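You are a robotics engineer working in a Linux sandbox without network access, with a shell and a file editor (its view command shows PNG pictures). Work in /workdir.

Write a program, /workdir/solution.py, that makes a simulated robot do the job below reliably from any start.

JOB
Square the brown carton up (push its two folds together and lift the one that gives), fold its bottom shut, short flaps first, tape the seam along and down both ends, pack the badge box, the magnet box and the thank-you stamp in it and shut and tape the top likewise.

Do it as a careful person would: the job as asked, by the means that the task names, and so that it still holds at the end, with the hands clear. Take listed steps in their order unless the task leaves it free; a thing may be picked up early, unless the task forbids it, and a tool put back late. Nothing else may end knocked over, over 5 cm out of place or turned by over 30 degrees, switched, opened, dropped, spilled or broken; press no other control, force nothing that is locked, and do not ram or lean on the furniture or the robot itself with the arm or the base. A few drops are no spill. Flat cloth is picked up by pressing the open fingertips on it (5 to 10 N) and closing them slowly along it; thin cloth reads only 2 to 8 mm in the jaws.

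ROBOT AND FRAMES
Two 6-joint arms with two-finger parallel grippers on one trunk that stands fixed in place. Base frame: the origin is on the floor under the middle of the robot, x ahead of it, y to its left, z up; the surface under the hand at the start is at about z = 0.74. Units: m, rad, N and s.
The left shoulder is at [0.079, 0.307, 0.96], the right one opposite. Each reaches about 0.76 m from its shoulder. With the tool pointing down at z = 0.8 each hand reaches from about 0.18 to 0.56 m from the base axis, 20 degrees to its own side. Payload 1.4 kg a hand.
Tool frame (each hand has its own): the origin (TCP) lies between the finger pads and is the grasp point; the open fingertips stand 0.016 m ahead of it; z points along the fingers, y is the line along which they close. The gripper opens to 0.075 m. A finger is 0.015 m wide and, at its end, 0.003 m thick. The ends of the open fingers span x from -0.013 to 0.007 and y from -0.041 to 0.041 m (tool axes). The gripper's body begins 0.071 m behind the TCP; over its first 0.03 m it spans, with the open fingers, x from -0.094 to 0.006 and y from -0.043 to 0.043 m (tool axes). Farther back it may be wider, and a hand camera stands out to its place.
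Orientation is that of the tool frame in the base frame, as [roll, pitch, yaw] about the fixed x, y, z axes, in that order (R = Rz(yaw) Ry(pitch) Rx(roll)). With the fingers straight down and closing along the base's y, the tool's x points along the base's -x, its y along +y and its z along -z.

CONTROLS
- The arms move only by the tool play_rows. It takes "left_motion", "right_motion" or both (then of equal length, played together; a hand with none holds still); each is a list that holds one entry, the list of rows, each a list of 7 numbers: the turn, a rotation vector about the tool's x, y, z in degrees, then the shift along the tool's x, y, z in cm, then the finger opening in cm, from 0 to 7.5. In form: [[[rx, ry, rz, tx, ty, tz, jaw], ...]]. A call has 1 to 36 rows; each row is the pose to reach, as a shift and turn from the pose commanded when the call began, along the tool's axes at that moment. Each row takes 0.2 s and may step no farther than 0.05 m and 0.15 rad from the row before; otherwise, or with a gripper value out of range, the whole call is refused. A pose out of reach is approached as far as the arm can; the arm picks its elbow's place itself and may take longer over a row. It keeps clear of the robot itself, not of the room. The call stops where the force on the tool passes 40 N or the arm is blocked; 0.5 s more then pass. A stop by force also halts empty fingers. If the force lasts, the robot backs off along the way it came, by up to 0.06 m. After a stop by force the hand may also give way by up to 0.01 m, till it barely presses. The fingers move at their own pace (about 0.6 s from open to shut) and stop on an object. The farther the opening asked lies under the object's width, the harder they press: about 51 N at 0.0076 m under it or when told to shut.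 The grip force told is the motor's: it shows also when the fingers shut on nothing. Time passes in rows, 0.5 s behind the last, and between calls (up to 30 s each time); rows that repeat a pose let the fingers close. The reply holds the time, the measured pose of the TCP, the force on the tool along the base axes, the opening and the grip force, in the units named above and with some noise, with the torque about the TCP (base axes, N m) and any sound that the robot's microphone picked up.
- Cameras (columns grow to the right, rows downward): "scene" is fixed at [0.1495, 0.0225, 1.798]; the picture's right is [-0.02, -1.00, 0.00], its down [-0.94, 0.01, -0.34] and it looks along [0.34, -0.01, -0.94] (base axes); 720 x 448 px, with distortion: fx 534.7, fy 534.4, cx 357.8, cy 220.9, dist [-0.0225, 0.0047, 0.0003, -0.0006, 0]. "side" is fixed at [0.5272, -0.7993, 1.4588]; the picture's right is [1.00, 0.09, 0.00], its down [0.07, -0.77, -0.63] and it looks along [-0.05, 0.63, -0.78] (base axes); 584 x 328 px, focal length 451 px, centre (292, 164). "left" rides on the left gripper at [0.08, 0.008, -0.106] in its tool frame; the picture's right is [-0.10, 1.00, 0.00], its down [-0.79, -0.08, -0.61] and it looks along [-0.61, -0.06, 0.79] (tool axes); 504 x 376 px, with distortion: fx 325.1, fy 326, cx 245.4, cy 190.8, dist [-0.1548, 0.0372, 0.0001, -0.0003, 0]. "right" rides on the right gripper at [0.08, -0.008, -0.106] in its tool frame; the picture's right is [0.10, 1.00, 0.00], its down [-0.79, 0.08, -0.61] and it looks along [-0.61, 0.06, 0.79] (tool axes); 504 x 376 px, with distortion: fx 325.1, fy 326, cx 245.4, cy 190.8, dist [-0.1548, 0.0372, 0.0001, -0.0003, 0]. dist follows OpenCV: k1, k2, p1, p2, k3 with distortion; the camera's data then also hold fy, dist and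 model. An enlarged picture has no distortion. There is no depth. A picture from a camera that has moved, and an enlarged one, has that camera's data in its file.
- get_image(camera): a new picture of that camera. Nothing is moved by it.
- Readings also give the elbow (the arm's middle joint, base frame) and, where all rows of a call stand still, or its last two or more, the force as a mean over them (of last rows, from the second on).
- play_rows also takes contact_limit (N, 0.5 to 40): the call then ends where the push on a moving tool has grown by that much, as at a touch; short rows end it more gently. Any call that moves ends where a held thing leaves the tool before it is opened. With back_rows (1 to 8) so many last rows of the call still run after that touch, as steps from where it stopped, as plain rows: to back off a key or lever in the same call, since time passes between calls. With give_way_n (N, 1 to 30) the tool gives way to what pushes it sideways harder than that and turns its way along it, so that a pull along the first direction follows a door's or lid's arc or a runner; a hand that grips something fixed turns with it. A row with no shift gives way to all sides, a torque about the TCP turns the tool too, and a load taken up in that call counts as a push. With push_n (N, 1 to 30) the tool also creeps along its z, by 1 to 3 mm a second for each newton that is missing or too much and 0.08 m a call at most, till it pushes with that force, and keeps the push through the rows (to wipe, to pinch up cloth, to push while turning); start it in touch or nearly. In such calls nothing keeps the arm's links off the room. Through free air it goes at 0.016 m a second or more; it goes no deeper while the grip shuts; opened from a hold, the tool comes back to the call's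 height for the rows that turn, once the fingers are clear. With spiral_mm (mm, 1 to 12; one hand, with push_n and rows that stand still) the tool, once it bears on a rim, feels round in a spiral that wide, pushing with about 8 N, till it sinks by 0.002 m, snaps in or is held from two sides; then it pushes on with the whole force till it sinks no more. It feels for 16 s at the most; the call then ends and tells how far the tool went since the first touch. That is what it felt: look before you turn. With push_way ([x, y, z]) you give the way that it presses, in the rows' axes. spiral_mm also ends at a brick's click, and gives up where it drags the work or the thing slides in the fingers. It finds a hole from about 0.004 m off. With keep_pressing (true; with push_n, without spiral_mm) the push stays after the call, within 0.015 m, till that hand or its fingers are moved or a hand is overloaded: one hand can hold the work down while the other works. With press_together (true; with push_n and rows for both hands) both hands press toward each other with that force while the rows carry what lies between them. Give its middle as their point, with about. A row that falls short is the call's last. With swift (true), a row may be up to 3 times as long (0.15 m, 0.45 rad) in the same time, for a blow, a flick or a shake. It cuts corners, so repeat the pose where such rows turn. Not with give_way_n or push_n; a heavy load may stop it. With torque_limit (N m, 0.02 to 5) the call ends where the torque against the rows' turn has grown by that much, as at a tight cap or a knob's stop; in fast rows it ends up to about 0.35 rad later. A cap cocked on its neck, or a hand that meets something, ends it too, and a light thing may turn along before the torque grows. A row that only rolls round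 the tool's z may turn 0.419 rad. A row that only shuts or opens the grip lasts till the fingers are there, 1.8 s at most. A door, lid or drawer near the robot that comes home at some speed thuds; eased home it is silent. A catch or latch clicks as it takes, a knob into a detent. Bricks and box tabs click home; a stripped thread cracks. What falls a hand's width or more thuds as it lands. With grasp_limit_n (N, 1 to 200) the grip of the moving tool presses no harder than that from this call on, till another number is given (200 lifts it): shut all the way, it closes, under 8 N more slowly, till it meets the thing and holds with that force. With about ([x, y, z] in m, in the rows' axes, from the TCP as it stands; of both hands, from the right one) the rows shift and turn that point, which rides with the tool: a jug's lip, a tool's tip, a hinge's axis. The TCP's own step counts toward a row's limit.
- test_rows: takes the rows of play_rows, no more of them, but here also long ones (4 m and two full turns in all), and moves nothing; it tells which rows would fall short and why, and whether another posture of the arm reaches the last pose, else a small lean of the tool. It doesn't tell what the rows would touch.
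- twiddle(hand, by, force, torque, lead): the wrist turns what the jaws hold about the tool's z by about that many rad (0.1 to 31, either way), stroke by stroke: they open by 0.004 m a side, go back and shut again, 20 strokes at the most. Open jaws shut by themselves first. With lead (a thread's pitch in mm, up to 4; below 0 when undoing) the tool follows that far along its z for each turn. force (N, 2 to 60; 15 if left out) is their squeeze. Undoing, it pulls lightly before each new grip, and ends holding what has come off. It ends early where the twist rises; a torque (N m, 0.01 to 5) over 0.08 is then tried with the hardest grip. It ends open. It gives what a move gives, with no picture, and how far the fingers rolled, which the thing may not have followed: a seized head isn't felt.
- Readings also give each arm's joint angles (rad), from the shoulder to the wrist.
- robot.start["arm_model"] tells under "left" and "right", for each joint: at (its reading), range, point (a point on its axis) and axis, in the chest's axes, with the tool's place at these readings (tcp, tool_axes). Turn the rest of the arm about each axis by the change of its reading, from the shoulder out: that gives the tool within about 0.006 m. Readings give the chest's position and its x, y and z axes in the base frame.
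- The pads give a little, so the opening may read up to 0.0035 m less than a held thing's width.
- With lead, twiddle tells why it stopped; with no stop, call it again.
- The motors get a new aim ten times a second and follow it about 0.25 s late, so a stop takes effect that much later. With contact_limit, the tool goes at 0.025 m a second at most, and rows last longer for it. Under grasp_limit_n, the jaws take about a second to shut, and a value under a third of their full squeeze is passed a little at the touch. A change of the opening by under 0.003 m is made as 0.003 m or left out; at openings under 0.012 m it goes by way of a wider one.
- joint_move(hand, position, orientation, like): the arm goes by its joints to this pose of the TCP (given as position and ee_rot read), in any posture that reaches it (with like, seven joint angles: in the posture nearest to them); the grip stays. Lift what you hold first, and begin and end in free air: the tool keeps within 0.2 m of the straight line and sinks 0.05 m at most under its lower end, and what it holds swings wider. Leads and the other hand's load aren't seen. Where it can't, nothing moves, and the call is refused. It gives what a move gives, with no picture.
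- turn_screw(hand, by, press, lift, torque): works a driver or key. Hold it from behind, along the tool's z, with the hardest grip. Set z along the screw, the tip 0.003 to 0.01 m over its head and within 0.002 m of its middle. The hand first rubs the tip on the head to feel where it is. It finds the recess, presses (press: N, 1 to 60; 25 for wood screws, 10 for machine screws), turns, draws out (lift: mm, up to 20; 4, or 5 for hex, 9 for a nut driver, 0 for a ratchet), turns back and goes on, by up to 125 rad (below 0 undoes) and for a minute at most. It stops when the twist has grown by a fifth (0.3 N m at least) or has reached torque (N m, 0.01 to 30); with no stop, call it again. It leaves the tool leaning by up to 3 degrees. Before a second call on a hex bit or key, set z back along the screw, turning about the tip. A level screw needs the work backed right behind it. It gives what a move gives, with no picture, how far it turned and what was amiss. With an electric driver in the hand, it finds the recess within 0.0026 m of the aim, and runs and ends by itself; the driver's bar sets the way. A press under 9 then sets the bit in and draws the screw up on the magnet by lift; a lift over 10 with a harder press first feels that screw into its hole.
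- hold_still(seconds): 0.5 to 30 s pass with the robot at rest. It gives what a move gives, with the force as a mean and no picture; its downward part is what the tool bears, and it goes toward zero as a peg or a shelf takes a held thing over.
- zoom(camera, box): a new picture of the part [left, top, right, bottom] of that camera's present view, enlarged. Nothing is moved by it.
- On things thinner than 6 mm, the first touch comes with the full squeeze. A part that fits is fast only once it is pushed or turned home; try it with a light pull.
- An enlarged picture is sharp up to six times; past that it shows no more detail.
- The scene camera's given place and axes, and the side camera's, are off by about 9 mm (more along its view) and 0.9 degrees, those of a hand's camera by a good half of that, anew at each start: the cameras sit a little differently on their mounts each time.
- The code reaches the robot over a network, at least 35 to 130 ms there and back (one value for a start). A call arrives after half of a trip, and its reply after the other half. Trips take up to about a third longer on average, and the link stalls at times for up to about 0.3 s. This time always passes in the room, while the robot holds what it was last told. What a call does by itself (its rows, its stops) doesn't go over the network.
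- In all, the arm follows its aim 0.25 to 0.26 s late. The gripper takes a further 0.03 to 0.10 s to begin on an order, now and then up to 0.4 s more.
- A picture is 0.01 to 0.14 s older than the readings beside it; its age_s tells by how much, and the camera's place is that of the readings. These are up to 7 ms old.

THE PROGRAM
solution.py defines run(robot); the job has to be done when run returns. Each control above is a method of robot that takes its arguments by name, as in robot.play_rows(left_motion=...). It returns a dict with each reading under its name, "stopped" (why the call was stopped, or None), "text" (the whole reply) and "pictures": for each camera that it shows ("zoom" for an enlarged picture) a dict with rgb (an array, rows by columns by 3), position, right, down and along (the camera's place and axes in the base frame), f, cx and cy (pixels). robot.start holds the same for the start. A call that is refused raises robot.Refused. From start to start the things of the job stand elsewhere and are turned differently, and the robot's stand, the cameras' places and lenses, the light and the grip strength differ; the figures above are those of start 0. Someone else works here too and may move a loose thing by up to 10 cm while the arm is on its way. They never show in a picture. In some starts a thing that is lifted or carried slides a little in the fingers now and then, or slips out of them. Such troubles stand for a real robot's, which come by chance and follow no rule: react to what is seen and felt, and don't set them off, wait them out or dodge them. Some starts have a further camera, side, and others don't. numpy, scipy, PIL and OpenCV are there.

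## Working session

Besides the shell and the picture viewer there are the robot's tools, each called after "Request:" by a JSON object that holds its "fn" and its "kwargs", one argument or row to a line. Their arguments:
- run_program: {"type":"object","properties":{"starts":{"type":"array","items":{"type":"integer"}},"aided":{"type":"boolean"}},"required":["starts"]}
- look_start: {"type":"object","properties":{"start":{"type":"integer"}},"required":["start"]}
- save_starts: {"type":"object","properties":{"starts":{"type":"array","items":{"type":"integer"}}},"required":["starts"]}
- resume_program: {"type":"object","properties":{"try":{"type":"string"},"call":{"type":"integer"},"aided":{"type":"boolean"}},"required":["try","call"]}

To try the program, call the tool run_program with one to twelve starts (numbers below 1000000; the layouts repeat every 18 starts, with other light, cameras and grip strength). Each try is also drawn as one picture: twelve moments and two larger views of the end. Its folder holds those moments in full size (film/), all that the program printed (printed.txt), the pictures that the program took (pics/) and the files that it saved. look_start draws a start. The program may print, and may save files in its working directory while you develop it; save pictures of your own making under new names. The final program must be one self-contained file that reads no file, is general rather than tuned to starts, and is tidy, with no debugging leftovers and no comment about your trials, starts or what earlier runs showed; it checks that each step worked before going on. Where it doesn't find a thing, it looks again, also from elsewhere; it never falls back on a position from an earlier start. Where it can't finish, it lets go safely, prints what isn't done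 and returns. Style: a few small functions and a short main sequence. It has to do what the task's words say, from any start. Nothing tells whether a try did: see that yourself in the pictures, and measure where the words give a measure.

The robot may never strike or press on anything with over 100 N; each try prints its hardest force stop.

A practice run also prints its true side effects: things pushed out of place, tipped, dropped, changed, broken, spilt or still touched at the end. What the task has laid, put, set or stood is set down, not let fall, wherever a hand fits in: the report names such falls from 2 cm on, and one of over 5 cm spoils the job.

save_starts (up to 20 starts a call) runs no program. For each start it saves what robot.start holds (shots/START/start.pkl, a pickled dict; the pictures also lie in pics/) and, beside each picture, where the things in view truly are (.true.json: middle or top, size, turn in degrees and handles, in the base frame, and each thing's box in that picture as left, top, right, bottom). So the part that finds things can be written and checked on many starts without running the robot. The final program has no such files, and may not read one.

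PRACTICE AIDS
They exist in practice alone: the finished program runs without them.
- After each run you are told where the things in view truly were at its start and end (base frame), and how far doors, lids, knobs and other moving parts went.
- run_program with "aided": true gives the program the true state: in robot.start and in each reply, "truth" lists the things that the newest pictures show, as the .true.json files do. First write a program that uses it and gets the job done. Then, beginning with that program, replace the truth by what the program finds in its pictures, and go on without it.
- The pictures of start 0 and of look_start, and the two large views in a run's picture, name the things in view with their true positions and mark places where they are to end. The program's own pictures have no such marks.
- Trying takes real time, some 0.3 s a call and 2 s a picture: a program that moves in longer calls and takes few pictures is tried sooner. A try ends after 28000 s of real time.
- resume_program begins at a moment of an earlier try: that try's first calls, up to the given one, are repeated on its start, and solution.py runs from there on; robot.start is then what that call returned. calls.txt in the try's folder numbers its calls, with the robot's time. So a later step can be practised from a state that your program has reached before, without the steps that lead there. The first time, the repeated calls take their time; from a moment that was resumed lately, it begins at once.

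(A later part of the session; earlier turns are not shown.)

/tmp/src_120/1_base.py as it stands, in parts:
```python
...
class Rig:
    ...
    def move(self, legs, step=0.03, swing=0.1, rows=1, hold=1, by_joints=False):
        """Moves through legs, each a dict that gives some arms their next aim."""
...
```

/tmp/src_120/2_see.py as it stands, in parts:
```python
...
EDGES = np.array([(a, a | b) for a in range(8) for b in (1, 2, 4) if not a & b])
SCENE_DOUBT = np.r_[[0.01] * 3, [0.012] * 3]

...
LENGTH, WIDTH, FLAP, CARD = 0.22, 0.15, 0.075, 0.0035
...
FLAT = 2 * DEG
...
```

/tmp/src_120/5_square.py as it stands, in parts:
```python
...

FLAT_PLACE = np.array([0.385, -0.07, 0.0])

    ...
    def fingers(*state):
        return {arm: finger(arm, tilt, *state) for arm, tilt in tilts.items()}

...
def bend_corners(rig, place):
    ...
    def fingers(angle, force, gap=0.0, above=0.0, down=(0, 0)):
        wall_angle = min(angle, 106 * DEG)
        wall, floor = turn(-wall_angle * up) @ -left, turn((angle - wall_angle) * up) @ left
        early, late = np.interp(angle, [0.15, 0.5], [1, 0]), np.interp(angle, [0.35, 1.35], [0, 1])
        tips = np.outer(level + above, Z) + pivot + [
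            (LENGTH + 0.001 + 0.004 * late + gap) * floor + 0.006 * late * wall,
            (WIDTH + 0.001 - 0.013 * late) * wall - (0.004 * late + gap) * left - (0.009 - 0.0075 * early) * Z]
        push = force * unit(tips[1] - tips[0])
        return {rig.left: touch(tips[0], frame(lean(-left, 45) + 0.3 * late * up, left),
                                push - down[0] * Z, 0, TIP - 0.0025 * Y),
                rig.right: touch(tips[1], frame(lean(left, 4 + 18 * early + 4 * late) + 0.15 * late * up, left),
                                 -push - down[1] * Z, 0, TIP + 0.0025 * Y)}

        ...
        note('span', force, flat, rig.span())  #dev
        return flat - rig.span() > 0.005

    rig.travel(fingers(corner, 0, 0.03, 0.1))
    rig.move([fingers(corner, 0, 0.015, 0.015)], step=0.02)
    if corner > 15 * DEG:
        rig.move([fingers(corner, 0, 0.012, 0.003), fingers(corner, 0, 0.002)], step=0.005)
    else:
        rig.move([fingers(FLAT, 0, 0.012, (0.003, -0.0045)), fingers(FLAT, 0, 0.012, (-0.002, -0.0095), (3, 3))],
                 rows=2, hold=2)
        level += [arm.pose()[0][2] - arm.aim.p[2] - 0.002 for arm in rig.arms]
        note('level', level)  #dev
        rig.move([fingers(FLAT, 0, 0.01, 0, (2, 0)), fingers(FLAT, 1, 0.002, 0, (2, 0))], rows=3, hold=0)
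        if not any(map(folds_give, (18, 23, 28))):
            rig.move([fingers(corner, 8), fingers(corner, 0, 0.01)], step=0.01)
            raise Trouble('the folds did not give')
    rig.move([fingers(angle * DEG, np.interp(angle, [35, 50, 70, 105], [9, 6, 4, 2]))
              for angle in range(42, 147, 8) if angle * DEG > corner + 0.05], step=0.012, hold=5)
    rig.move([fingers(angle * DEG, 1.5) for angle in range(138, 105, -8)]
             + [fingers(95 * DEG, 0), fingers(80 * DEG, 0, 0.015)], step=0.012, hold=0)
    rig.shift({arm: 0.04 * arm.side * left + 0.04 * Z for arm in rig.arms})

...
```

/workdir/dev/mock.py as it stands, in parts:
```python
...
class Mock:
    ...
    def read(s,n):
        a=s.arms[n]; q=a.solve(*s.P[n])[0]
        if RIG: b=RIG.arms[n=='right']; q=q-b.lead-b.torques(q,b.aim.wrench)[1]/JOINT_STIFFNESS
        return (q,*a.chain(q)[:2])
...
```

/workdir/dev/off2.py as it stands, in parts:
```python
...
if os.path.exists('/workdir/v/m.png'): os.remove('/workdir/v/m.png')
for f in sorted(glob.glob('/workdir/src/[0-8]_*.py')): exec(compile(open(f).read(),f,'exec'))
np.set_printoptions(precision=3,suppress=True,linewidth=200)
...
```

```bash
cd /workdir && sed -i 's/SCENE_DOUBT = np.r_\[\[0.01\] \* 3, \[0.012\] \* 3\]/SCENE_DOUBT = np.r_[0.01, 0.01, 0.02, [0.012] * 3]/' src/2_see.py && grep -n SCENE_DOUBT src/2_see.py; for r in 120_start55 120_start60; do echo == $r; awk '/^== square/,/^== stand/' runs/$r/log.txt | grep -A8 -B3 "level" | cut -c1-330 | head -42; done; echo; awk '/^== square/,/^== stand/' runs/120_start61/log.txt | grep -A8 -B3 "level" | cut -c1-330 | head -14
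```

```text
6:SCENE_DOUBT = np.r_[0.01, 0.01, 0.02, [0.012] * 3]
== 120_start55
#106 125s bend_corners |l[363 142 835] e[-9 3 -6]2d F[0 -2 0] g0 |r[403 -299 844] e[-5 -2 -4]1d F[-4 0 0] g0 C[390 -78 746] el0 az-86 W2 B0/?/0/0 T0/?/0/0
#107 126s bend_corners |l[371 124 755] e[-2 1 -2]1d F[0 0 1] g0 |r[405 -283 762] e[-2 -2 -1]0d F[0 0 2] g0 C[390 -78 746] el0 az-86 W2 B0/?/0/0 T0/?/0/0
#108 128s bend_corners |l[371 124 735] e[-3 3 -4]1d F[0 4 7] g0 |r[403 -280 739] e[-3 -1 2]1d F[-1 -2 9] g0 C[390 -78 746] el0 az-86 W2 B0/?/0/0 T0/?/0/0
  level [-0.006  0.   ]
#109 130s bend_corners |l[372 121 735] e[-3 11 0]2d F[-2 7 10] g0 |r[400 -267 743] e[-5 2 -4]1d F[2 -1 -1] g0 C[390 -78 746] el0 az-86 W2 B0/?/0/0 T0/?/0/0
#110 131s folds_give |l[375 114 738] e[0 6 3]1d F[-1 0 1] g0 |r[401 -262 743] e[-4 5 -4]1d F[0 -2 0] g0 C[391 -72 747] el0 az-86 W2 B0/?/0/0 T0/?/0/0 stopped:stopped in row 4 (left hand): the force on the tool passed its limit at 40 N (the readings are from after the stop); the commanded pose is now the measured one
#111 132s folds_give |l[375 114 739] e[0 1 0]0d F[0 0 0] g0 |r[401 -262 743] e[-4 5 -4]1d F[1 0 0] g0 C[391 -72 747] el0 az-86 W2 B0/?/0/0 T0/?/0/0
#112 133s folds_give |l[375 113 739] e[0 1 0]0d F[0 -1 0] g0 |r[401 -260 744] e[0 -1 0]0d F[0 0 0] g0 C[391 -72 747] el0 az-86 W2 B0/?/0/0 T0/?/0/0
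  TROUBLE square stopped in row 4 (left hand): the force on the tool passed its limit at 40 N (the readings are from after the stop); the commanded pose is now the measured one
#113 134s let_go |l[375 113 740] e[0 0 1]0d F[0 1 3] g10 |r[400 -261 744] e[0 -1 0]0d F[0 -1 0] g0 C[391 -73 748] el-1 az-86 W2 B0/?/0/0 T0/?/0/0
#114 136s let_go |l[375 113 740] e[0 0 1]0d F[-1 1 2] g10 |r[401 -265 742] e[0 -6 -2]1d F[0 -2 1] g10 C[391 -72 748] el-1 az-86 W2 B0/?/0/0 T0/?/0/0
#115 137s withdraw |l[376 114 740] e[1 1 0]0d F[-1 1 0] g10 |r[402 -267 742] e[1 -2 0]0d F[1 -1 1] g10 C[391 -72 748] el-1 az-86 W2 B0/?/0/0 T0/?/0/0
--
#123 146s bend_corners |l[366 147 837] e[-6 3 -4]2d F[1 1 1] g0 |r[402 -295 844] e[-5 -4 -5]1d F[-4 0 -1] g0 C[390 -72 746] el0 az-86 W2 B0/?/0/0 T0/?/0/0
#124 148s bend_corners |l[373 129 756] e[-1 0 -1]1d F[1 1 1] g0 |r[403 -278 763] e[-4 -2 -1]0d F[0 -1 1] g0 C[390 -72 746] el0 az-86 W2 B0/?/0/0 T0/?/0/0
#125 150s bend_corners |l[371 129 735] e[-3 3 -4]1d F[0 2 7] g0 |r[403 -275 739] e[-3 -2 3]1d F[0 -3 8] g0 C[390 -72 746] el0 az-86 W2 B0/?/0/0 T0/?/0/0
  level [-0.006  0.001]
#126 151s bend_corners |l[372 126 735] e[-3 10 0]2d F[-2 8 9] g0 |r[399 -260 742] e[-6 3 -5]1d F[2 0 -1] g0 C[390 -72 746] el0 az-86 W2 B0/?/0/0 T0/?/0/0
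#127 153s folds_give |l[374 119 735] e[-1 5 0]1d F[-2 10 4] g0 |r[398 -250 744] e[-6 11 -3]3d F[3 -7 -1] g0 C[390 -61 746] el0 az-86 W2 B0/?/0/0 T0/?/0/0
  span 0.36963931096544567
#128 155s folds_give |l[379 115 734] e[3 1 -1]1d F[-4 20 1] g0 |r[403 -253 766] e[-2 6 0]2d F[2 -18 -1] g0 C[394 -64 757] el0 az-85 W10 B0/?/0/0 T0/?/0/0
#129 157s folds_give |l[379 115 736] e[3 2 0]1d F[1 15 -2] g0 |r[402 -238 811] e[-2 1 2]1d F[2 -14 4] g0 C[394 -57 778] el0 az-86 W28 B0/?/0/0 T0/?/0/0
  span 18 0.3698475987343994 0.36233920508043127
#130 162s bend_corners |l[374 119 751] e[-5 52 -135]0d F[2 2 -4] g0 |r[392 -67 887] e[1 9 20]3d F[-5 -3 10] g0 C[385 28 826] el0 az-85 W109 B0/?/0/0 T0/?/0/0
#131 166s bend_corners |l[370 83 865] e[-9 15 -20]6d F[0 4 -6] g0 |r[392 -76 888] e[1 0 21]1d F[-2 -7 12] g0 C[388 5 878] el0 az-85 W135 B0/?/0/0 T0/?/0/0
== 120_start60
#109 145s bend_corners |l[374 144 836] e[-9 3 -6]2d F[0 0 0] g0 |r[398 -297 845] e[-2 -2 -2]1d F[-2 1 0] g0 
#110 147s bend_corners |l[378 127 756] e[-5 2 -1]1d F[1 0 0] g0 |r[397 -281 761] e[-2 -1 -1]0d F[0 -1 0] g0 
#111 148s bend_corners |l[379 126 739] e[-4 4 -1]1d F[-1 3 7] g0 |r[395 -278 737] e[-4 0 0]1d F[-1 -3 9] g0 
  level [-0.003 -0.002]
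#112 150s bend_corners |l[380 124 739] e[-5 12 0]3d F[-2 7 9] g0 |r[393 -265 741] e[-5 3 -4]1d F[2 -1 -2] g0 
#113 152s folds_give |l[382 115 741] e[-2 5 2]1d F[1 0 -1] g0 |r[392 -261 741] e[-5 5 -3]2d F[0 0 0] g0  stopped:stopped in row 4 (left hand): the force on the tool passed its limit at 40 N (the readings are from after the stop); the commanded pose is now the measured one
#114 152s folds_give |l[382 114 742] e[0 1 0]0d F[0 0 0] g0 |r[392 -261 741] e[-5 5 -3]2d F[-1 -1 0] g0 
#115 153s folds_give |l[382 114 742] e[0 0 0]0d F[0 1 0] g0 |r[392 -259 742] e[0 -1 0]0d F[0 0 1] g0 
  TROUBLE square stopped in row 4 (left hand): the force on the tool passed its limit at 40 N (the readings are from after the stop); the commanded pose is now the measured one
#116 155s let_go |l[383 113 743] e[1 0 1]1d F[1 1 3] g10 |r[392 -260 741] e[0 -2 0]0d F[0 -1 -1] g0 
#117 156s let_go |l[383 113 743] e[1 0 1]1d F[0 1 1] g10 |r[392 -265 740] e[0 -6 -2]2d F[0 -1 -1] g10 
#118 158s withdraw |l[384 114 743] e[1 1 0]0d F[-1 0 0] g10 |r[393 -267 740] e[0 -2 0]0d F[-1 0 0] g10 
--
#126 167s bend_corners |l[380 143 838] e[-5 1 -3]1d F[1 0 1] g0 |r[396 -295 844] e[-3 -1 -3]1d F[-2 0 -1] g0 
#127 169s bend_corners |l[381 127 756] e[-4 0 -1]1d F[0 0 2] g0 |r[397 -280 759] e[-2 -1 -3]1d F[1 0 1] g0 
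#128 171s bend_corners |l[381 127 739] e[-5 3 -1]1d F[0 3 7] g0 |r[396 -277 737] e[-2 -1 0]1d F[1 -2 9] g0 
  level [-0.003 -0.002]
#129 173s bend_corners |l[382 125 739] e[-5 11 0]3d F[-1 7 8] g0 |r[392 -263 741] e[-6 3 -4]1d F[2 -1 -1] g0 
#130 174s folds_give |l[385 118 742] e[-1 6 2]2d F[0 0 0] g0 |r[392 -258 741] e[-6 6 -3]2d F[0 0 -1] g0  stopped:stopped in row 4 (left hand): the force on the tool passed its limit at 40 N (the readings are from after the stop); the commanded pose is now the measured one
#131 175s folds_give |l[385 117 742] e[0 1 0]0d F[-1 -1 0] g0 |r[392 -258 741] e[-6 6 -3]2d F[0 0 0] g0 
#132 176s folds_give |l[385 117 742] e[0 1 0]0d F[0 0 0] g0 |r[392 -256 742] e[0 -1 0]0d F[0 0 0] g0 
  TROUBLE square stopped in row 4 (left hand): the force on the tool passed its limit at 40 N (the readings are from after the stop); the commanded pose is now the measured one
#133 178s let_go |l[385 116 743] e[0 -1 1]0d F[0 1 1] g10 |r[392 -257 742] e[0 -1 0]0d F[-1 0 0] g0 
#134 179s let_go |l[385 116 743] e[0 -1 1]0d F[0 1 2] g10 |r[392 -257 742] e[0 -1 0]0d F[0 -1 0] g10 
#135 181s withdraw |l[386 117 743] e[0 1 0]0d F[3 2 0] g10 |r[392 -258 742] e[0 -1 0]0d F[-1 0 1] g10 
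--
#143 190s bend_corners |l[379 153 836] e[-6 3 -5]2d F[0 1 1] g0 |r[397 -288 844] e[-4 -1 -3]1d F[-2 0 0] g0 
#144 192s bend_corners |l[381 136 756] e[-6 2 -1]1d F[0 1 1] g0 |r[398 -272 761] e[-3 -1 -1]0d F[0 -1 1] g0 
#145 194s bend_corners |l[380 134 739] e[-7 3 -1]1d F[-1 2 8] g0 |r[397 -270 737] e[-3 -2 0]0d F[0 -2 7] g0 
  level [-0.003 -0.002]
#146 196s bend_corners |l[380 132 739] e[-7 11 0]3d F[-2 7 7] g0 |r[395 -255 742] e[-5 4 -3]1d F[3 -1 -1] g0 
#147 197s folds_give |l[382 125 738] e[-5 6 0]2d F[-1 11 5] g0 |r[393 -244 744] e[-7 12 -1]3d F[1 -6 -1] g0 
  span 0.3693225207943783
#148 200s folds_give |l[383 122 737] e[-4 3 -2]1d F[-1 19 2] g0 |r[398 -245 767] e[-2 10 4]3d F[2 -18 0] g0 
#149 202s folds_give |l[383 122 738] e[-4 3 -1]2d F[2 16 -1] g0 |r[400 -231 809] e[1 4 2]2d F[1 -14 3] g0 
  span 18 0.36868479322234743 0.36066156735098354
#150 207s bend_corners |l[384 125 754] e[-5 53 -136]0d F[2 1 -2] g0 |r[392 -64 885] e[-1 8 20]2d F[-4 -3 9] g0 
#151 211s bend_corners |l[384 88 868] e[-5 15 -21]6d F[-1 5 -6] g0 |r[394 -71 885] e[0 1 20]1d F[0 -6 11] g0 

#104 118s bend_corners |l[394 149 835] e[-7 2 -7]2d F[0 -1 2] g0 |r[399 -290 845] e[-3 -1 -2]1d F[-2 0 0] g0 C[438 -110 746] el0 az90 W2 B0/0/0/0 T0/?/0/0
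#105 119s bend_corners |l[400 133 755] e[-2 1 -1]1d F[0 1 1] g0 |r[400 -274 762] e[-2 0 -1]0d F[0 0 1] g0 C[438 -110 746] el0 az90 W2 B0/0/0/0 T0/?/0/0
#106 121s bend_corners |l[398 130 741] e[-4 2 2]1d F[-1 2 8] g0 |r[399 -271 740] e[-3 0 3]1d F[0 -2 9] g0 C[438 -110 746] el0 az90 W2 B0/0/0/0 T0/?/0/0
  level [-0.     0.001]
#107 123s bend_corners |l[398 129 742] e[-3 10 1]2d F[1 7 5] g0 |r[397 -259 744] e[-5 2 -4]1d F[3 -1 -2] g0 C[438 -110 746] el0 az90 W2 B0/0/0/0 T0/?/0/0
#108 124s folds_give |l[400 120 742] e[-1 3 0]1d F[1 9 2] g0 |r[396 -250 745] e[-6 8 -2]2d F[3 -6 -1] g0 C[438 -106 746] el0 az90 W2 B0/0/0/0 T0/?/0/0
  span 0.3699270902187265
#109 126s folds_give |l[401 120 740] e[0 3 -1]1d F[1 18 0] g0 |r[396 -251 764] e[-5 6 -1]2d F[0 -18 -1] g0 C[438 -106 750] el0 az90 W2 B0/0/0/0 T0/?/0/0
#110 129s folds_give |l[403 119 741] e[2 2 -1]1d F[3 16 -2] g0 |r[395 -247 804] e[-6 -8 -5]2d F[0 -16 0] g0 C[438 -106 758] el1 az89 W2 B0/0/0/0 T0/?/0/0
  span 18 0.3714504926391182 0.3710810857648806
#111 132s folds_give |l[406 119 741] e[4 2 -1]1d F[-3 6 4] g0 |r[398 -252 748] e[-3 7 1]2d F[-3 -4 2] g0 C[439 -107 747] el0 az90 W2 B0/0/0/0 T0/?/0/0
  span 0.37121268124366374
```

```bash
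cd /workdir && cat > /tmp/e.py <<'E'
def sub(p,a,b):
    p='/workdir/src/'+p; s=open(p).read(); assert s.count(a)==1,(p,a,s.count(a)); open(p,'w').write(s.replace(a,b))
sub('5_square.py','''        tips = np.outer(level + above, Z) + pivot + [
            (LENGTH + 0.001 + 0.004 * late + gap) * floor + 0.006 * late * wall,
            (WIDTH + 0.001 - 0.013 * late) * wall - (0.004 * late + gap) * left - (0.009 - 0.0075 * early) * Z]
''','''        tips = np.outer(level + above, Z) + np.outer(np.multiply(gap, [1, -1]), left) + pivot + [
            (LENGTH + 0.001 + 0.004 * late) * floor + 0.006 * late * wall,
            (WIDTH + 0.001 - 0.013 * late) * wall - 0.004 * late * left - (0.009 - 0.0075 * early) * Z]
''')
sub('5_square.py','''        rig.move([fingers(FLAT, 0, 0.012, (0.003, -0.0045)), fingers(FLAT, 0, 0.012, (-0.002, -0.0095), (3, 3))],
                 rows=2, hold=2)
''','''        gaps = 0.009, 0.012
        rig.move([fingers(FLAT, 0, gaps, (0.003, -0.0045)), fingers(FLAT, 0, gaps, (-0.002, -0.0095), (3, 3))],
                 rows=2, hold=2)
''')
sub('5_square.py','''        rig.move([fingers(FLAT, 0, 0.01, 0, (2, 0)), fingers(FLAT, 1, 0.002, 0, (2, 0))], rows=3, hold=0)
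''','''        pivot += 0.011 * left  # The leaning left finger would judder over the table, so the carton is pushed to it.
        rig.move([fingers(FLAT, 0, (0, 0.021), 0, (2, 0)), fingers(FLAT, 1, (0, -0.002), 0, (2, 0))],
                 step=0.005, rows=3)
''')
sub('5_square.py','FLAT_PLACE = np.array([0.385, -0.07, 0.0])','FLAT_PLACE = np.array([0.385, -0.075, 0.0])')
E
python3 /tmp/e.py; cat mk.py; ./mk.py -u stand
```

```text
#!/usr/bin/env python3
# mk.py [-r RUN[_startN] STEP] [-s "steps"] [-t tries] [extra files]
import sys,glob,pickle,os,argparse
a=argparse.ArgumentParser(); a.add_argument('-r',nargs=2); a.add_argument('-s'); a.add_argument('-u'); a.add_argument('-t',type=int); a.add_argument('files',nargs='*'); a=a.parse_args()
src=''.join(open(f).read() for f in sorted(glob.glob('src/*.py'))+['dev/wrap.py']+a.files)
if a.s: src+='\nSTEPS=%r\n'%a.s.split()
if a.u: src+='\nSTEPS=STEPS[:STEPS.index(%r)+1]\n'%a.u
if a.t: src+='\nTRIES=%d\n'%a.t
if a.r:
    r,*st=a.r[0].split(':'); d=glob.glob('runs/%03d_start%s'%(int(r),st[0] if st else '*'))[0]; n,b=pickle.load(open(d+'/snaps.pkl','rb'))[a.r[1]]; src+='\nRESUME=%r\n'%b; print(os.path.basename(d),'call',n)
compile(src,'s','exec'); open('solution.py','w').write(src)
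```

Request:
{"fn": "run_program", "kwargs": {
  "starts": [55,59,60,61,63,64,65,49],
  "aided": true
}}

```text
start 55: the program ran to its end; ended at 210 s after 140 calls; force stops 0; side effects: none; picture: runs/121_start55/film.png
truly, at the start (base frame, m): brown carton middle [0.357, -0.127, 0.742], turned -89.0 degrees; badge box middle [0.262, 0.081, 0.755], turned 151.0 degrees; brown carton inside top [0.312, -0.127, 0.818], turned -89.0 degrees; magnet box middle [0.373, 0.115, 0.757], turned -135.0 degrees; thank-you stamp middle [0.578, -0.041, 0.752], turned -154.0 degrees; brown carton left bottom flap middle [0.271, -0.092, 0.748], turned to 0.0 degrees (shut 90.0, open 0.0); brown carton front bottom flap middle [0.268, -0.128, 0.742], turned to 0.0 degrees (shut 90.0, open 0.0); brown carton left wall middle [0.356, -0.092, 0.748], turned to 2.0 degrees (shut 90.0, open 0.0); brown carton back bottom flap middle [0.269, -0.277, 0.751], turned to 0.0 degrees (shut 90.0, open 0.0); brown carton back wall middle [0.358, -0.277, 0.751], turned to 178.0 degrees (shut 90.0, open 0.0); brown carton left top flap middle [0.441, -0.091, 0.748], turned to 0.0 degrees (shut 90.0, open 0.0); brown carton front top flap middle [0.445, -0.126, 0.742], turned to 0.0 degrees (shut 90.0, open 0.0); brown carton right wall middle [0.358, -0.312, 0.744], turned to 2.0 degrees (shut 90.0, open 0.0); brown carton back top flap middle [0.447, -0.276, 0.751], turned to 0.0 degrees (shut 90.0, open 0.0)
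truly, at the end (base frame, m): brown carton middle [0.324, 0.049, 0.866], turned -163.0 degrees; badge box middle [0.392, 0.325, 0.755], turned 180.0 degrees; brown carton inside top [0.347, -0.024, 0.911], turned -163.0 degrees; magnet box middle [0.285, 0.33, 0.757], turned -158.0 degrees; thank-you stamp middle [0.486, 0.313, 0.752], turned 173.0 degrees; brown carton back bottom flap middle [0.374, -0.1, 0.955], turned to -5.7 degrees (shut 90.0, open 0.0); brown carton right bottom flap middle [0.242, -0.056, 0.951], turned to -0.0 degrees (shut 90.0, open 0.0); brown carton front bottom flap middle [0.324, 0.049, 0.955], turned to 0.0 degrees (shut 90.0, open 0.0); brown carton back wall middle [0.373, -0.096, 0.866], turned to 88.4 degrees (shut 90.0, open 0.0); brown carton right wall middle [0.242, -0.056, 0.866], turned to 91.6 degrees (shut 90.0, open 0.0); brown carton back top flap middle [0.373, -0.097, 0.778], turned to -0.7 degrees (shut 90.0, open 0.0); teal tape gun middle [0.479, -0.595, 0.769], turned 20.0 degrees; brown carton left bottom flap middle [0.456, 0.009, 0.951], turned to 0.0 degrees (shut 90.0, open 0.0); brown carton right top flap middle [0.242, -0.056, 0.782], turned to 0.0 degrees (shut 90.0, open 0.0); brown carton front top flap middle [0.325, 0.049, 0.778], turned to 0.9 degrees (shut 90.0, open 0.0)
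truly, parts that move: brown carton left bottom flap turns from 90 (shut) to 0 (open) degrees: 0 at the start, 0 to 0 on the way, 0 at the end; brown carton front bottom flap turns from 90 (shut) to 0 (open) degrees: 0 at the start, 0 to 0 on the way, 0 at the end; brown carton left wall turns from 90 (shut) to 0 (open) degrees: 2 at the start, 2 to 135 on the way, 91.6 at the end; brown carton back bottom flap turns from 90 (shut) to 0 (open) degrees: 0 at the start, -23.3 to 0 on the way, -5.7 at the end; brown carton back wall turns from 90 (shut) to 0 (open) degrees: 178 at the start, 45 to 178 on the way, 88.4 at the end; brown carton left top flap turns from 90 (shut) to 0 (open) degrees: 0 at the start, 0 to 0 on the way, -0 at the end; brown carton front top flap turns from 90 (shut) to 0 (open) degrees: 0 at the start, 0 to 2 on the way, 0.9 at the end; brown carton right wall turns from 90 (shut) to 0 (open) degrees: 2 at the start, 2 to 135 on the way, 91.6 at the end

start 59: the program ran to its end; ended at 216 s after 139 calls; force stops 0; side effects: none; picture: runs/121_start59/film.png
truly, at the start (base frame, m): badge box middle [0.568, 0.063, 0.755], turned -179.0 degrees; brown carton inside top [0.39, -0.209, 0.818], turned -117.0 degrees; magnet box middle [0.428, 0.013, 0.757], turned 23.0 degrees; thank-you stamp middle [0.595, -0.097, 0.752], turned -149.0 degrees; brown carton back bottom flap middle [0.283, -0.323, 0.751], turned to 0.0 degrees (shut 90.0, open 0.0); brown carton back wall middle [0.362, -0.363, 0.751], turned to 178.0 degrees (shut 90.0, open 0.0); brown carton right wall middle [0.346, -0.395, 0.744], turned to 2.0 degrees (shut 90.0, open 0.0); brown carton front bottom flap middle [0.35, -0.189, 0.742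], turned to 0.0 degrees (shut 90.0, open 0.0); brown carton left bottom flap middle [0.37, -0.16, 0.748], turned to 0.0 degrees (shut 90.0, open 0.0); brown carton left wall middle [0.446, -0.198, 0.748], turned to 2.0 degrees (shut 90.0, open 0.0); brown carton back top flap middle [0.441, -0.403, 0.751], turned to 0.0 degrees (shut 90.0, open 0.0); brown carton front top flap middle [0.509, -0.27, 0.742], turned to 0.0 degrees (shut 90.0, open 0.0); brown carton left top flap middle [0.521, -0.237, 0.748], turned to 0.0 degrees (shut 90.0, open 0.0)
truly, at the end (base frame, m): brown carton middle [0.347, 0.048, 0.866], turned -162.0 degrees; badge box middle [0.398, 0.329, 0.755], turned -179.0 degrees; brown carton inside top [0.371, -0.025, 0.911], turned -162.0 degrees; magnet box middle [0.29, 0.329, 0.757], turned 1.0 degrees; thank-you stamp middle [0.489, 0.319, 0.752], turned 180.0 degrees; brown carton back bottom flap middle [0.385, -0.105, 0.955], turned to -5.2 degrees (shut 90.0, open 0.0); brown carton right bottom flap middle [0.259, -0.061, 0.951], turned to -0.0 degrees (shut 90.0, open 0.0); brown carton back wall middle [0.384, -0.102, 0.866], turned to 94.5 degrees (shut 90.0, open 0.0); brown carton front bottom flap middle [0.347, 0.048, 0.955], turned to 0.1 degrees (shut 90.0, open 0.0); brown carton right wall middle [0.259, -0.062, 0.866], turned to 85.5 degrees (shut 90.0, open 0.0); brown carton back top flap middle [0.384, -0.102, 0.778], turned to 0.1 degrees (shut 90.0, open 0.0); brown carton right top flap middle [0.259, -0.061, 0.782], turned to -0.0 degrees (shut 90.0, open 0.0); brown carton left bottom flap middle [0.472, 0.007, 0.951], turned to -0.0 degrees (shut 90.0, open 0.0); brown carton front top flap middle [0.347,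 0.047, 0.778], turned to 1.3 degrees (shut 90.0, open 0.0)
truly, parts that move: brown carton back bottom flap turns from 90 (shut) to 0 (open) degrees: 0 at the start, -21.4 to 0 on the way, -5.2 at the end; brown carton back wall turns from 90 (shut) to 0 (open) degrees: 178 at the start, 45 to 178 on the way, 94.5 at the end; brown carton right wall turns from 90 (shut) to 0 (open) degrees: 2 at the start, 2 to 135 on the way, 85.5 at the end; brown carton front bottom flap turns from 90 (shut) to 0 (open) degrees: 0 at the start, 0 to 0.2 on the way, 0.1 at the end; brown carton left bottom flap turns from 90 (shut) to 0 (open) degrees: 0 at the start, 0 to 0 on the way, -0 at the end; brown carton left wall turns from 90 (shut) to 0 (open) degrees: 2 at the start, 2 to 135 on the way, 85.5 at the end; brown carton back top flap turns from 90 (shut) to 0 (open) degrees: 0 at the start, 0 to 0.1 on the way, 0.1 at the end; brown carton front top flap turns from 90 (shut) to 0 (open) degrees: 0 at the start, 0 to 2.8 on the way, 1.3 at the end

start 60: the program ran to its end; ended at 232 s after 143 calls; force stops 0; side effects: none; picture: runs/121_start60/film.png
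truly, at the start (base frame, m): brown carton middle [0.393, -0.212, 0.742], turned -94.0 degrees; badge box middle [0.285, 0.066, 0.755], turned 67.0 degrees; brown carton inside top [0.348, -0.209, 0.818], turned -94.0 degrees; magnet box middle [0.387, 0.064, 0.757], turned 105.0 degrees; thank-you stamp middle [0.496, 0.074, 0.752], turned -113.0 degrees; brown carton front bottom flap middle [0.304, -0.206, 0.742], turned to 0.0 degrees (shut 90.0, open 0.0); brown carton left bottom flap middle [0.31, -0.171, 0.748], turned to 0.0 degrees (shut 90.0, open 0.0); brown carton back bottom flap middle [0.294, -0.355, 0.751], turned to 0.0 degrees (shut 90.0, open 0.0); brown carton left wall middle [0.395, -0.177, 0.748], turned to 2.0 degrees (shut 90.0, open 0.0); brown carton back wall middle [0.383, -0.361, 0.751], turned to 178.0 degrees (shut 90.0, open 0.0); brown carton front top flap middle [0.481, -0.218, 0.742], turned to 0.0 degrees (shut 90.0, open 0.0); brown carton left top flap middle [0.48, -0.182, 0.748], turned to 0.0 degrees (shut 90.0, open 0.0); brown carton back top flap middle [0.471, -0.367, 0.751], turned to 0.0 degrees (shut 90.0, open 0.0); teal tape gun middle [0.404, -0.586, 0.769], turned 10.0 degrees
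truly, at the end (base frame, m): brown carton middle [0.327, 0.054, 0.866], turned -162.0 degrees; badge box middle [0.294, 0.329, 0.755], turned -180.0 degrees; brown carton inside top [0.351, -0.018, 0.911], turned -162.0 degrees; magnet box middle [0.4, 0.329, 0.757], turned -180.0 degrees; thank-you stamp middle [0.499, 0.33, 0.752], turned -180.0 degrees; brown carton back bottom flap middle [0.37, -0.096, 0.955], turned to -4.4 degrees (shut 90.0, open 0.0); brown carton right bottom flap middle [0.241, -0.054, 0.951], turned to -0.1 degrees (shut 90.0, open 0.0); brown carton front bottom flap middle [0.327, 0.054, 0.955], turned to 0.3 degrees (shut 90.0, open 0.0); brown carton back wall middle [0.369, -0.093, 0.866], turned to 92.5 degrees (shut 90.0, open 0.0); brown carton right wall middle [0.242, -0.054, 0.866], turned to 87.5 degrees (shut 90.0, open 0.0); teal tape gun middle [0.404, -0.586, 0.769], turned 10.0 degrees; brown carton back top flap middle [0.369, -0.094, 0.778], turned to -0.5 degrees (shut 90.0, open 0.0); brown carton left bottom flap middle [0.454, 0.015, 0.951], turned to -0.0 degrees (shut 90.0, open 0.0); brown carton right top flap middle [0.241, -0.054, 0.782], turned to -0.1 degrees (shut 90.0, open 0.0); brown carton front top flap middle [0.327, 0.054, 0.778], turned to 1.3 degrees (shut 90.0, open 0.0)
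truly, parts that move: brown carton front bottom flap turns from 90 (shut) to 0 (open) degrees: 0 at the start, 0 to 0.5 on the way, 0.3 at the end; brown carton left bottom flap turns from 90 (shut) to 0 (open) degrees: 0 at the start, 0 to 0 on the way, -0 at the end; brown carton back bottom flap turns from 90 (shut) to 0 (open) degrees: 0 at the start, -20 to 0 on the way, -4.4 at the end; brown carton left wall turns from 90 (shut) to 0 (open) degrees: 2 at the start, 2 to 135 on the way, 87.5 at the end; brown carton back wall turns from 90 (shut) to 0 (open) degrees: 178 at the start, 45 to 178 on the way, 92.5 at the end; brown carton front top flap turns from 90 (shut) to 0 (open) degrees: 0 at the start, 0 to 4.7 on the way, 1.3 at the end; brown carton left top flap turns from 90 (shut) to 0 (open) degrees: 0 at the start, 0 to 0 on the way, -0 at the end; brown carton back top flap turns from 90 (shut) to 0 (open) degrees: 0 at the start, -0.5 to 0.1 on the way, -0.5 at the end

start 61: the program ran to its end; ended at 212 s after 145 calls; force stops 0; side effects: none; picture: runs/121_start61/film.png
truly, at the start (base frame, m): brown carton middle [0.508, -0.085, 0.742], turned -108.0 degrees; badge box middle [0.475, 0.119, 0.755], turned -116.0 degrees; brown carton inside top [0.466, -0.071, 0.818], turned -108.0 degrees; magnet box middle [0.32, 0.097, 0.757], turned 96.0 degrees; thank-you stamp middle [0.527, 0.254, 0.752], turned -36.0 degrees; brown carton back bottom flap middle [0.378, -0.2, 0.751], turned to 0.0 degrees (shut 90.0, open 0.0); brown carton front bottom flap middle [0.424, -0.057, 0.742], turned to 0.0 degrees (shut 90.0, open 0.0); brown carton left bottom flap middle [0.439, -0.025, 0.748], turned to 0.0 degrees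 (shut 90.0, open 0.0); brown carton back wall middle [0.462, -0.227, 0.751], turned to 178.0 degrees (shut 90.0, open 0.0); brown carton left wall middle [0.519, -0.051, 0.748], turned to 2.0 degrees (shut 90.0, open 0.0); brown carton back top flap middle [0.546, -0.255, 0.751], turned to 0.0 degrees (shut 90.0, open 0.0); brown carton front top flap middle [0.593, -0.112, 0.742], turned to 0.0 degrees (shut 90.0, open 0.0); brown carton left top flap middle [0.6, -0.078, 0.748], turned to 0.0 degrees (shut 90.0, open 0.0)
truly, at the end (base frame, m): brown carton middle [0.356, 0.049, 0.866], turned -162.0 degrees; badge box middle [0.487, 0.322, 0.755], turned -1.0 degrees; brown carton inside top [0.38, -0.024, 0.911], turned -162.0 degrees; magnet box middle [0.282, 0.321, 0.757], turned 137.0 degrees; thank-you stamp middle [0.38, 0.322, 0.752], turned 0.0 degrees; brown carton back bottom flap middle [0.38, -0.106, 0.955], turned to -5.2 degrees (shut 90.0, open 0.0); brown carton right bottom flap middle [0.261, -0.06, 0.951], turned to -0.1 degrees (shut 90.0, open 0.0); teal tape gun middle [0.404, -0.528, 0.769], turned 25.0 degrees; brown carton front bottom flap middle [0.356, 0.049, 0.955], turned to 0.4 degrees (shut 90.0, open 0.0); brown carton back wall middle [0.379, -0.103, 0.866], turned to 99.5 degrees (shut 90.0, open 0.0); brown carton right wall middle [0.261, -0.06, 0.866], turned to 80.5 degrees (shut 90.0, open 0.0); brown carton back top flap middle [0.379, -0.103, 0.778], turned to -0.7 degrees (shut 90.0, open 0.0); brown carton right top flap middle [0.261, -0.06, 0.782], turned to -0.1 degrees (shut 90.0, open 0.0); brown carton left bottom flap middle [0.474, 0.007, 0.951], turned to -0.0 degrees (shut 90.0, open 0.0); brown carton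 front top flap middle [0.357, 0.048, 0.778], turned to 1.3 degrees (shut 90.0, open 0.0)
truly, parts that move: brown carton back bottom flap turns from 90 (shut) to 0 (open) degrees: 0 at the start, -21.7 to 0 on the way, -5.2 at the end; brown carton front bottom flap turns from 90 (shut) to 0 (open) degrees: 0 at the start, 0 to 0.5 on the way, 0.4 at the end; brown carton left bottom flap turns from 90 (shut) to 0 (open) degrees: 0 at the start, 0 to 0 on the way, -0 at the end; brown carton back wall turns from 90 (shut) to 0 (open) degrees: 178 at the start, 45 to 178 on the way, 99.5 at the end; brown carton left wall turns from 90 (shut) to 0 (open) degrees: 2 at the start, 2 to 135 on the way, 80.5 at the end; brown carton back top flap turns from 90 (shut) to 0 (open) degrees: 0 at the start, -0.7 to 0.1 on the way, -0.7 at the end; brown carton front top flap turns from 90 (shut) to 0 (open) degrees: 0 at the start, 0 to 3.2 on the way, 1.3 at the end; brown carton left top flap turns from 90 (shut) to 0 (open) degrees: 0 at the start, 0 to 0 on the way, -0 at the end
clear_table: the badge box is not in the fingers

start 63: the program ran to its end; ended at 213 s after 142 calls; force stops 0; side effects: none; picture: runs/121_start63/film.png
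truly, at the start (base frame, m): brown carton middle [0.307, -0.124, 0.742], turned -80.0 degrees; badge box middle [0.369, 0.185, 0.755], turned 85.0 degrees; brown carton inside top [0.264, -0.132, 0.818], turned -80.0 degrees; magnet box middle [0.422, 0.069, 0.757], turned -109.0 degrees; thank-you stamp middle [0.566, 0.084, 0.752], turned 137.0 degrees; brown carton left wall middle [0.301, -0.089, 0.748], turned to 2.0 degrees (shut 90.0, open 0.0); brown carton left bottom flap middle [0.218, -0.104, 0.748], turned to 0.0 degrees (shut 90.0, open 0.0); brown carton front bottom flap middle [0.22, -0.14, 0.742], turned to 0.0 degrees (shut 90.0, open 0.0); brown carton left top flap middle [0.385, -0.074, 0.748], turned to 0.0 degrees (shut 90.0, open 0.0); brown carton front top flap middle [0.395, -0.108, 0.742], turned to 0.0 degrees (shut 90.0, open 0.0); brown carton back wall middle [0.334, -0.271, 0.751], turned to 178.0 degrees (shut 90.0, open 0.0); brown carton back bottom flap middle [0.247, -0.287, 0.751], turned to 0.0 degrees (shut 90.0, open 0.0); brown carton back top flap middle [0.421, -0.256, 0.751], turned to 0.0 degrees (shut 90.0, open 0.0); teal tape gun middle [0.456, -0.505, 0.769], turned 28.0 degrees
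truly, at the end (base frame, m): brown carton middle [0.336, 0.044, 0.866], turned -162.0 degrees; badge box middle [0.288, 0.325, 0.755], turned 0.0 degrees; brown carton inside top [0.36, -0.029, 0.911], turned -162.0 degrees; magnet box middle [0.384, 0.326, 0.757], turned -179.0 degrees; thank-you stamp middle [0.491, 0.33, 0.752], turned -179.0 degrees; brown carton back bottom flap middle [0.379, -0.107, 0.955], turned to -5.4 degrees (shut 90.0, open 0.0); brown carton right bottom flap middle [0.251, -0.065, 0.951], turned to -0.1 degrees (shut 90.0, open 0.0); brown carton back wall middle [0.378, -0.104, 0.866], turned to 92.3 degrees (shut 90.0, open 0.0); brown carton front bottom flap middle [0.336, 0.044, 0.955], turned to 0.3 degrees (shut 90.0, open 0.0); brown carton right wall middle [0.251, -0.065, 0.866], turned to 87.7 degrees (shut 90.0, open 0.0); teal tape gun middle [0.456, -0.505, 0.769], turned 28.0 degrees; brown carton back top flap middle [0.378, -0.104, 0.778], turned to 0.1 degrees (shut 90.0, open 0.0); brown carton right top flap middle [0.251, -0.065, 0.782], turned to -0.1 degrees (shut 90.0, open 0.0); brown carton left bottom flap middle [0.464, 0.004, 0.951], turned to -0.0 degrees (shut 90.0, open 0.0)
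truly, parts that move: brown carton left wall turns from 90 (shut) to 0 (open) degrees: 2 at the start, 2 to 135 on the way, 87.7 at the end; brown carton left bottom flap turns from 90 (shut) to 0 (open) degrees: 0 at the start, 0 to 0 on the way, -0 at the end; brown carton front bottom flap turns from 90 (shut) to 0 (open) degrees: 0 at the start, 0 to 0.4 on the way, 0.3 at the end; brown carton left top flap turns from 90 (shut) to 0 (open) degrees: 0 at the start, 0 to 0 on the way, 0 at the end; brown carton front top flap turns from 90 (shut) to 0 (open) degrees: 0 at the start, 0 to 3.2 on the way, 1.3 at the end; brown carton back wall turns from 90 (shut) to 0 (open) degrees: 178 at the start, 45 to 178 on the way, 92.3 at the end; brown carton back bottom flap turns from 90 (shut) to 0 (open) degrees: 0 at the start, -21.9 to 0 on the way, -5.4 at the end; brown carton back top flap turns from 90 (shut) to 0 (open) degrees: 0 at the start, 0 to 0.1 on the way, 0.1 at the end

start 64: the program ran to its end; ended at 254 s after 167 calls; force stops 0; side effects: none; picture: runs/121_start64/film.png
truly, at the start (base frame, m): brown carton middle [0.362, 0.053, 0.742], turned -65.0 degrees; badge box middle [0.246, 0.251, 0.755], turned 80.0 degrees; brown carton inside top [0.321, 0.034, 0.818], turned -65.0 degrees; magnet box middle [0.365, 0.293, 0.757], turned 99.0 degrees; thank-you stamp middle [0.577, 0.172, 0.752], turned -45.0 degrees; brown carton back bottom flap middle [0.345, -0.12, 0.751], turned to 0.0 degrees (shut 90.0, open 0.0); brown carton front bottom flap middle [0.281, 0.016, 0.742], turned to 0.0 degrees (shut 90.0, open 0.0); brown carton left bottom flap middle [0.27, 0.049, 0.748], turned to 0.0 degrees (shut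 90.0, open 0.0); brown carton back wall middle [0.425, -0.083, 0.751], turned to 178.0 degrees (shut 90.0, open 0.0); brown carton left top flap middle [0.424, 0.121, 0.748], turned to 0.0 degrees (shut 90.0, open 0.0); brown carton left wall middle [0.347, 0.085, 0.748], turned to 2.0 degrees (shut 90.0, open 0.0); brown carton front top flap middle [0.442, 0.091, 0.742], turned to 0.0 degrees (shut 90.0, open 0.0); brown carton back top flap middle [0.506, -0.045, 0.751], turned to 0.0 degrees (shut 90.0, open 0.0); teal tape gun middle [0.409, -0.388, 0.769], turned 14.0 degrees
truly, at the end (base frame, m): brown carton middle [0.349, 0.049, 0.866], turned -162.0 degrees; badge box middle [0.412, 0.327, 0.755], turned 0.0 degrees; brown carton inside top [0.373, -0.024, 0.911], turned -162.0 degrees; magnet box middle [0.309, 0.326, 0.757], turned -179.0 degrees; thank-you stamp middle [0.509, 0.33, 0.752], turned 1.0 degrees; brown carton back bottom flap middle [0.393, -0.102, 0.955], turned to -5.2 degrees (shut 90.0, open 0.0); teal tape gun middle [0.409, -0.388, 0.769], turned 14.0 degrees; brown carton right bottom flap middle [0.264, -0.059, 0.951], turned to -0.1 degrees (shut 90.0, open 0.0); brown carton front bottom flap middle [0.349, 0.049, 0.955], turned to 0.0 degrees (shut 90.0, open 0.0); brown carton back wall middle [0.392, -0.099, 0.866], turned to 92.1 degrees (shut 90.0, open 0.0); brown carton right wall middle [0.264, -0.06, 0.866], turned to 87.9 degrees (shut 90.0, open 0.0); brown carton back top flap middle [0.392, -0.099, 0.778], turned to -0.0 degrees (shut 90.0, open 0.0); brown carton right top flap middle [0.264, -0.059, 0.782], turned to -0.1 degrees (shut 90.0, open 0.0); brown carton left bottom flap middle [0.477, 0.009, 0.951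], turned to 0.0 degrees (shut 90.0, open 0.0); brown carton front top flap middle [0.35, 0.048, 0.778], turned to 1.3 degrees (shut 90.0, open 0.0)
truly, parts that move: brown carton back bottom flap turns from 90 (shut) to 0 (open) degrees: 0 at the start, -21.7 to 0 on the way, -5.2 at the end; brown carton front bottom flap turns from 90 (shut) to 0 (open) degrees: 0 at the start, 0 to 0.1 on the way, 0 at the end; brown carton left bottom flap turns from 90 (shut) to 0 (open) degrees: 0 at the start, 0 to 0 on the way, 0 at the end; brown carton back wall turns from 90 (shut) to 0 (open) degrees: 178 at the start, 45 to 178 on the way, 92.1 at the end; brown carton left top flap turns from 90 (shut) to 0 (open) degrees: 0 at the start, 0 to 0 on the way, 0 at the end; brown carton left wall turns from 90 (shut) to 0 (open) degrees: 2 at the start, 2 to 135 on the way, 87.9 at the end; brown carton front top flap turns from 90 (shut) to 0 (open) degrees: 0 at the start, 0 to 3.1 on the way, 1.3 at the end; brown carton back top flap turns from 90 (shut) to 0 (open) degrees: 0 at the start, 0 to 0.1 on the way, -0 at the end
square: the folds did not give

start 65: the program ran to its end; ended at 241 s after 160 calls; force stops 0; side effects: none; picture: runs/121_start65/film.png
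truly, at the start (base frame, m): brown carton middle [0.303, -0.123, 0.742], turned -87.0 degrees; badge box middle [0.312, 0.106, 0.755], turned -67.0 degrees; brown carton inside top [0.258, -0.126, 0.818], turned -87.0 degrees; magnet box middle [0.463, 0.123, 0.757], turned 70.0 degrees; thank-you stamp middle [0.556, 0.092, 0.752], turned 66.0 degrees; brown carton front top flap middle [0.392, -0.119, 0.742], turned to 0.0 degrees (shut 90.0, open 0.0); brown carton left top flap middle [0.386, -0.084, 0.748], turned to 0.0 degrees (shut 90.0, open 0.0); brown carton back top flap middle [0.399, -0.269, 0.751], turned to 0.0 degrees (shut 90.0, open 0.0); brown carton left wall middle [0.301, -0.088, 0.748], turned to 2.0 degrees (shut 90.0, open 0.0); brown carton back wall middle [0.31, -0.273, 0.751], turned to 178.0 degrees (shut 90.0, open 0.0); brown carton front bottom flap middle [0.214, -0.128, 0.742], turned to 0.0 degrees (shut 90.0, open 0.0); brown carton left bottom flap middle [0.216, -0.093, 0.748], turned to 0.0 degrees (shut 90.0, open 0.0); brown carton back bottom flap middle [0.222, -0.278, 0.751], turned to 0.0 degrees (shut 90.0, open 0.0); teal tape gun middle [0.46, -0.541, 0.769], turned -5.0 degrees
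truly, at the end (base frame, m): brown carton middle [0.354, 0.046, 0.866], turned -164.0 degrees; badge box middle [0.302, 0.324, 0.755], turned 0.0 degrees; brown carton inside top [0.376, -0.028, 0.911], turned -164.0 degrees; magnet box middle [0.417, 0.322, 0.757], turned 0.0 degrees; thank-you stamp middle [0.514, 0.314, 0.752], turned -1.0 degrees; brown carton back bottom flap middle [0.391, -0.106, 0.955], turned to -4.1 degrees (shut 90.0, open 0.0); brown carton right bottom flap middle [0.265, -0.06, 0.951], turned to -0.2 degrees (shut 90.0, open 0.0); brown carton front bottom flap middle [0.355, 0.046, 0.955], turned to 0.3 degrees (shut 90.0, open 0.0); brown carton back wall middle [0.39, -0.104, 0.866], turned to 93.1 degrees (shut 90.0, open 0.0); teal tape gun middle [0.46, -0.541, 0.769], turned -5.0 degrees; brown carton back top flap middle [0.39, -0.103, 0.778], turned to 0.3 degrees (shut 90.0, open 0.0); brown carton left bottom flap middle [0.48, 0.003, 0.951], turned to -0.1 degrees (shut 90.0, open 0.0); brown carton front top flap middle [0.355, 0.045, 0.778], turned to 1.3 degrees (shut 90.0, open 0.0)
truly, parts that move: brown carton front top flap turns from 90 (shut) to 0 (open) degrees: 0 at the start, 0 to 4.5 on the way, 1.3 at the end; brown carton left top flap turns from 90 (shut) to 0 (open) degrees: 0 at the start, 0 to 0 on the way, -0 at the end; brown carton back top flap turns from 90 (shut) to 0 (open) degrees: 0 at the start, 0 to 0.3 on the way, 0.3 at the end; brown carton left wall turns from 90 (shut) to 0 (open) degrees: 2 at the start, 2 to 135 on the way, 86.9 at the end; brown carton back wall turns from 90 (shut) to 0 (open) degrees: 178 at the start, 45 to 178 on the way, 93.1 at the end; brown carton front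 bottom flap turns from 90 (shut) to 0 (open) degrees: 0 at the start, 0 to 0.4 on the way, 0.3 at the end; brown carton left bottom flap turns from 90 (shut) to 0 (open) degrees: 0 at the start, -0.1 to 0 on the way, -0.1 at the end; brown carton back bottom flap turns from 90 (shut) to 0 (open) degrees: 0 at the start, -19.7 to 0 on the way, -4.1 at the end
clear_table: stopped in row 7 (left hand): the held thing left the tool; the commanded pose is now the measured one

start 49: the program ran to its end; ended at 228 s after 151 calls; force stops 0; side effects: none; picture: runs/121_start49/film.png
truly, at the start (base frame, m): brown carton middle [0.513, -0.089, 0.742], turned -95.0 degrees; badge box middle [0.316, 0.065, 0.755], turned -110.0 degrees; brown carton inside top [0.469, -0.085, 0.818], turned -95.0 degrees; magnet box middle [0.428, 0.133, 0.757], turned -24.0 degrees; thank-you stamp middle [0.549, 0.076, 0.752], turned 171.0 degrees; brown carton back bottom flap middle [0.412, -0.231, 0.751], turned to 0.0 degrees (shut 90.0, open 0.0); brown carton right bottom flap middle [0.413, -0.266, 0.744], turned to -0.0 degrees (shut 90.0, open 0.0); brown carton front bottom flap middle [0.425, -0.081, 0.742], turned to 0.0 degrees (shut 90.0, open 0.0); brown carton back wall middle [0.501, -0.238, 0.751], turned to 178.0 degrees (shut 90.0, open 0.0); brown carton right wall middle [0.498, -0.273, 0.744], turned to 2.0 degrees (shut 90.0, open 0.0); brown carton left bottom flap middle [0.432, -0.047, 0.748], turned to 0.0 degrees (shut 90.0, open 0.0); brown carton left wall middle [0.516, -0.054, 0.748], turned to 2.0 degrees (shut 90.0, open 0.0); brown carton back top flap middle [0.589, -0.245, 0.751], turned to 0.0 degrees (shut 90.0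, open 0.0); teal tape gun middle [0.46, -0.469, 0.769], turned 31.0 degrees; brown carton front top flap middle [0.602, -0.096, 0.742], turned to 0.0 degrees (shut 90.0, open 0.0); brown carton left top flap middle [0.601, -0.061, 0.748], turned to 0.0 degrees (shut 90.0, open 0.0)
truly, at the end (base frame, m): brown carton middle [0.343, 0.044, 0.866], turned -163.0 degrees; badge box middle [0.384, 0.326, 0.755], turned -180.0 degrees; brown carton inside top [0.365, -0.029, 0.911], turned -163.0 degrees; magnet box middle [0.28, 0.325, 0.757], turned 0.0 degrees; thank-you stamp middle [0.481, 0.325, 0.752], turned -180.0 degrees; brown carton back bottom flap middle [0.383, -0.107, 0.955], turned to -4.6 degrees (shut 90.0, open 0.0); brown carton right bottom flap middle [0.255, -0.063, 0.951], turned to -0.0 degrees (shut 90.0, open 0.0); brown carton front bottom flap middle [0.343, 0.044, 0.955], turned to -0.0 degrees (shut 90.0, open 0.0); brown carton back wall middle [0.382, -0.105, 0.866], turned to 92.3 degrees (shut 90.0, open 0.0); teal tape gun middle [0.46, -0.469, 0.769], turned 31.0 degrees; brown carton right wall middle [0.255, -0.063, 0.866], turned to 87.7 degrees (shut 90.0, open 0.0); brown carton back top flap middle [0.382, -0.105, 0.778], turned to -0.6 degrees (shut 90.0, open 0.0); brown carton right top flap middle [0.255, -0.063, 0.782], turned to -0.0 degrees (shut 90.0, open 0.0); brown carton left bottom flap middle [0.469, 0.002, 0.951], turned to -0.0 degrees (shut 90.0, open 0.0); brown carton front top flap middle [0.343, 0.043, 0.778], turned to 1.3 degrees (shut 90.0, open 0.0)
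truly, parts that move: brown carton back bottom flap turns from 90 (shut) to 0 (open) degrees: 0 at the start, -20.6 to 0 on the way, -4.6 at the end; brown carton right bottom flap turns from 90 (shut) to 0 (open) degrees: -0 at the start, -0 to -0 on the way, -0 at the end; brown carton front bottom flap turns from 90 (shut) to 0 (open) degrees: 0 at the start, 0 to 0 on the way, -0 at the end; brown carton back wall turns from 90 (shut) to 0 (open) degrees: 178 at the start, 45 to 178 on the way, 92.3 at the end; brown carton right wall turns from 90 (shut) to 0 (open) degrees: 2 at the start, 2 to 135 on the way, 87.7 at the end; brown carton left bottom flap turns from 90 (shut) to 0 (open) degrees: 0 at the start, 0 to 0 on the way, -0 at the end; brown carton left wall turns from 90 (shut) to 0 (open) degrees: 2 at the start, 2 to 135 on the way, 87.7 at the end; brown carton back top flap turns from 90 (shut) to 0 (open) degrees: 0 at the start, -0.6 to 0.1 on the way, -0.6 at the end
```

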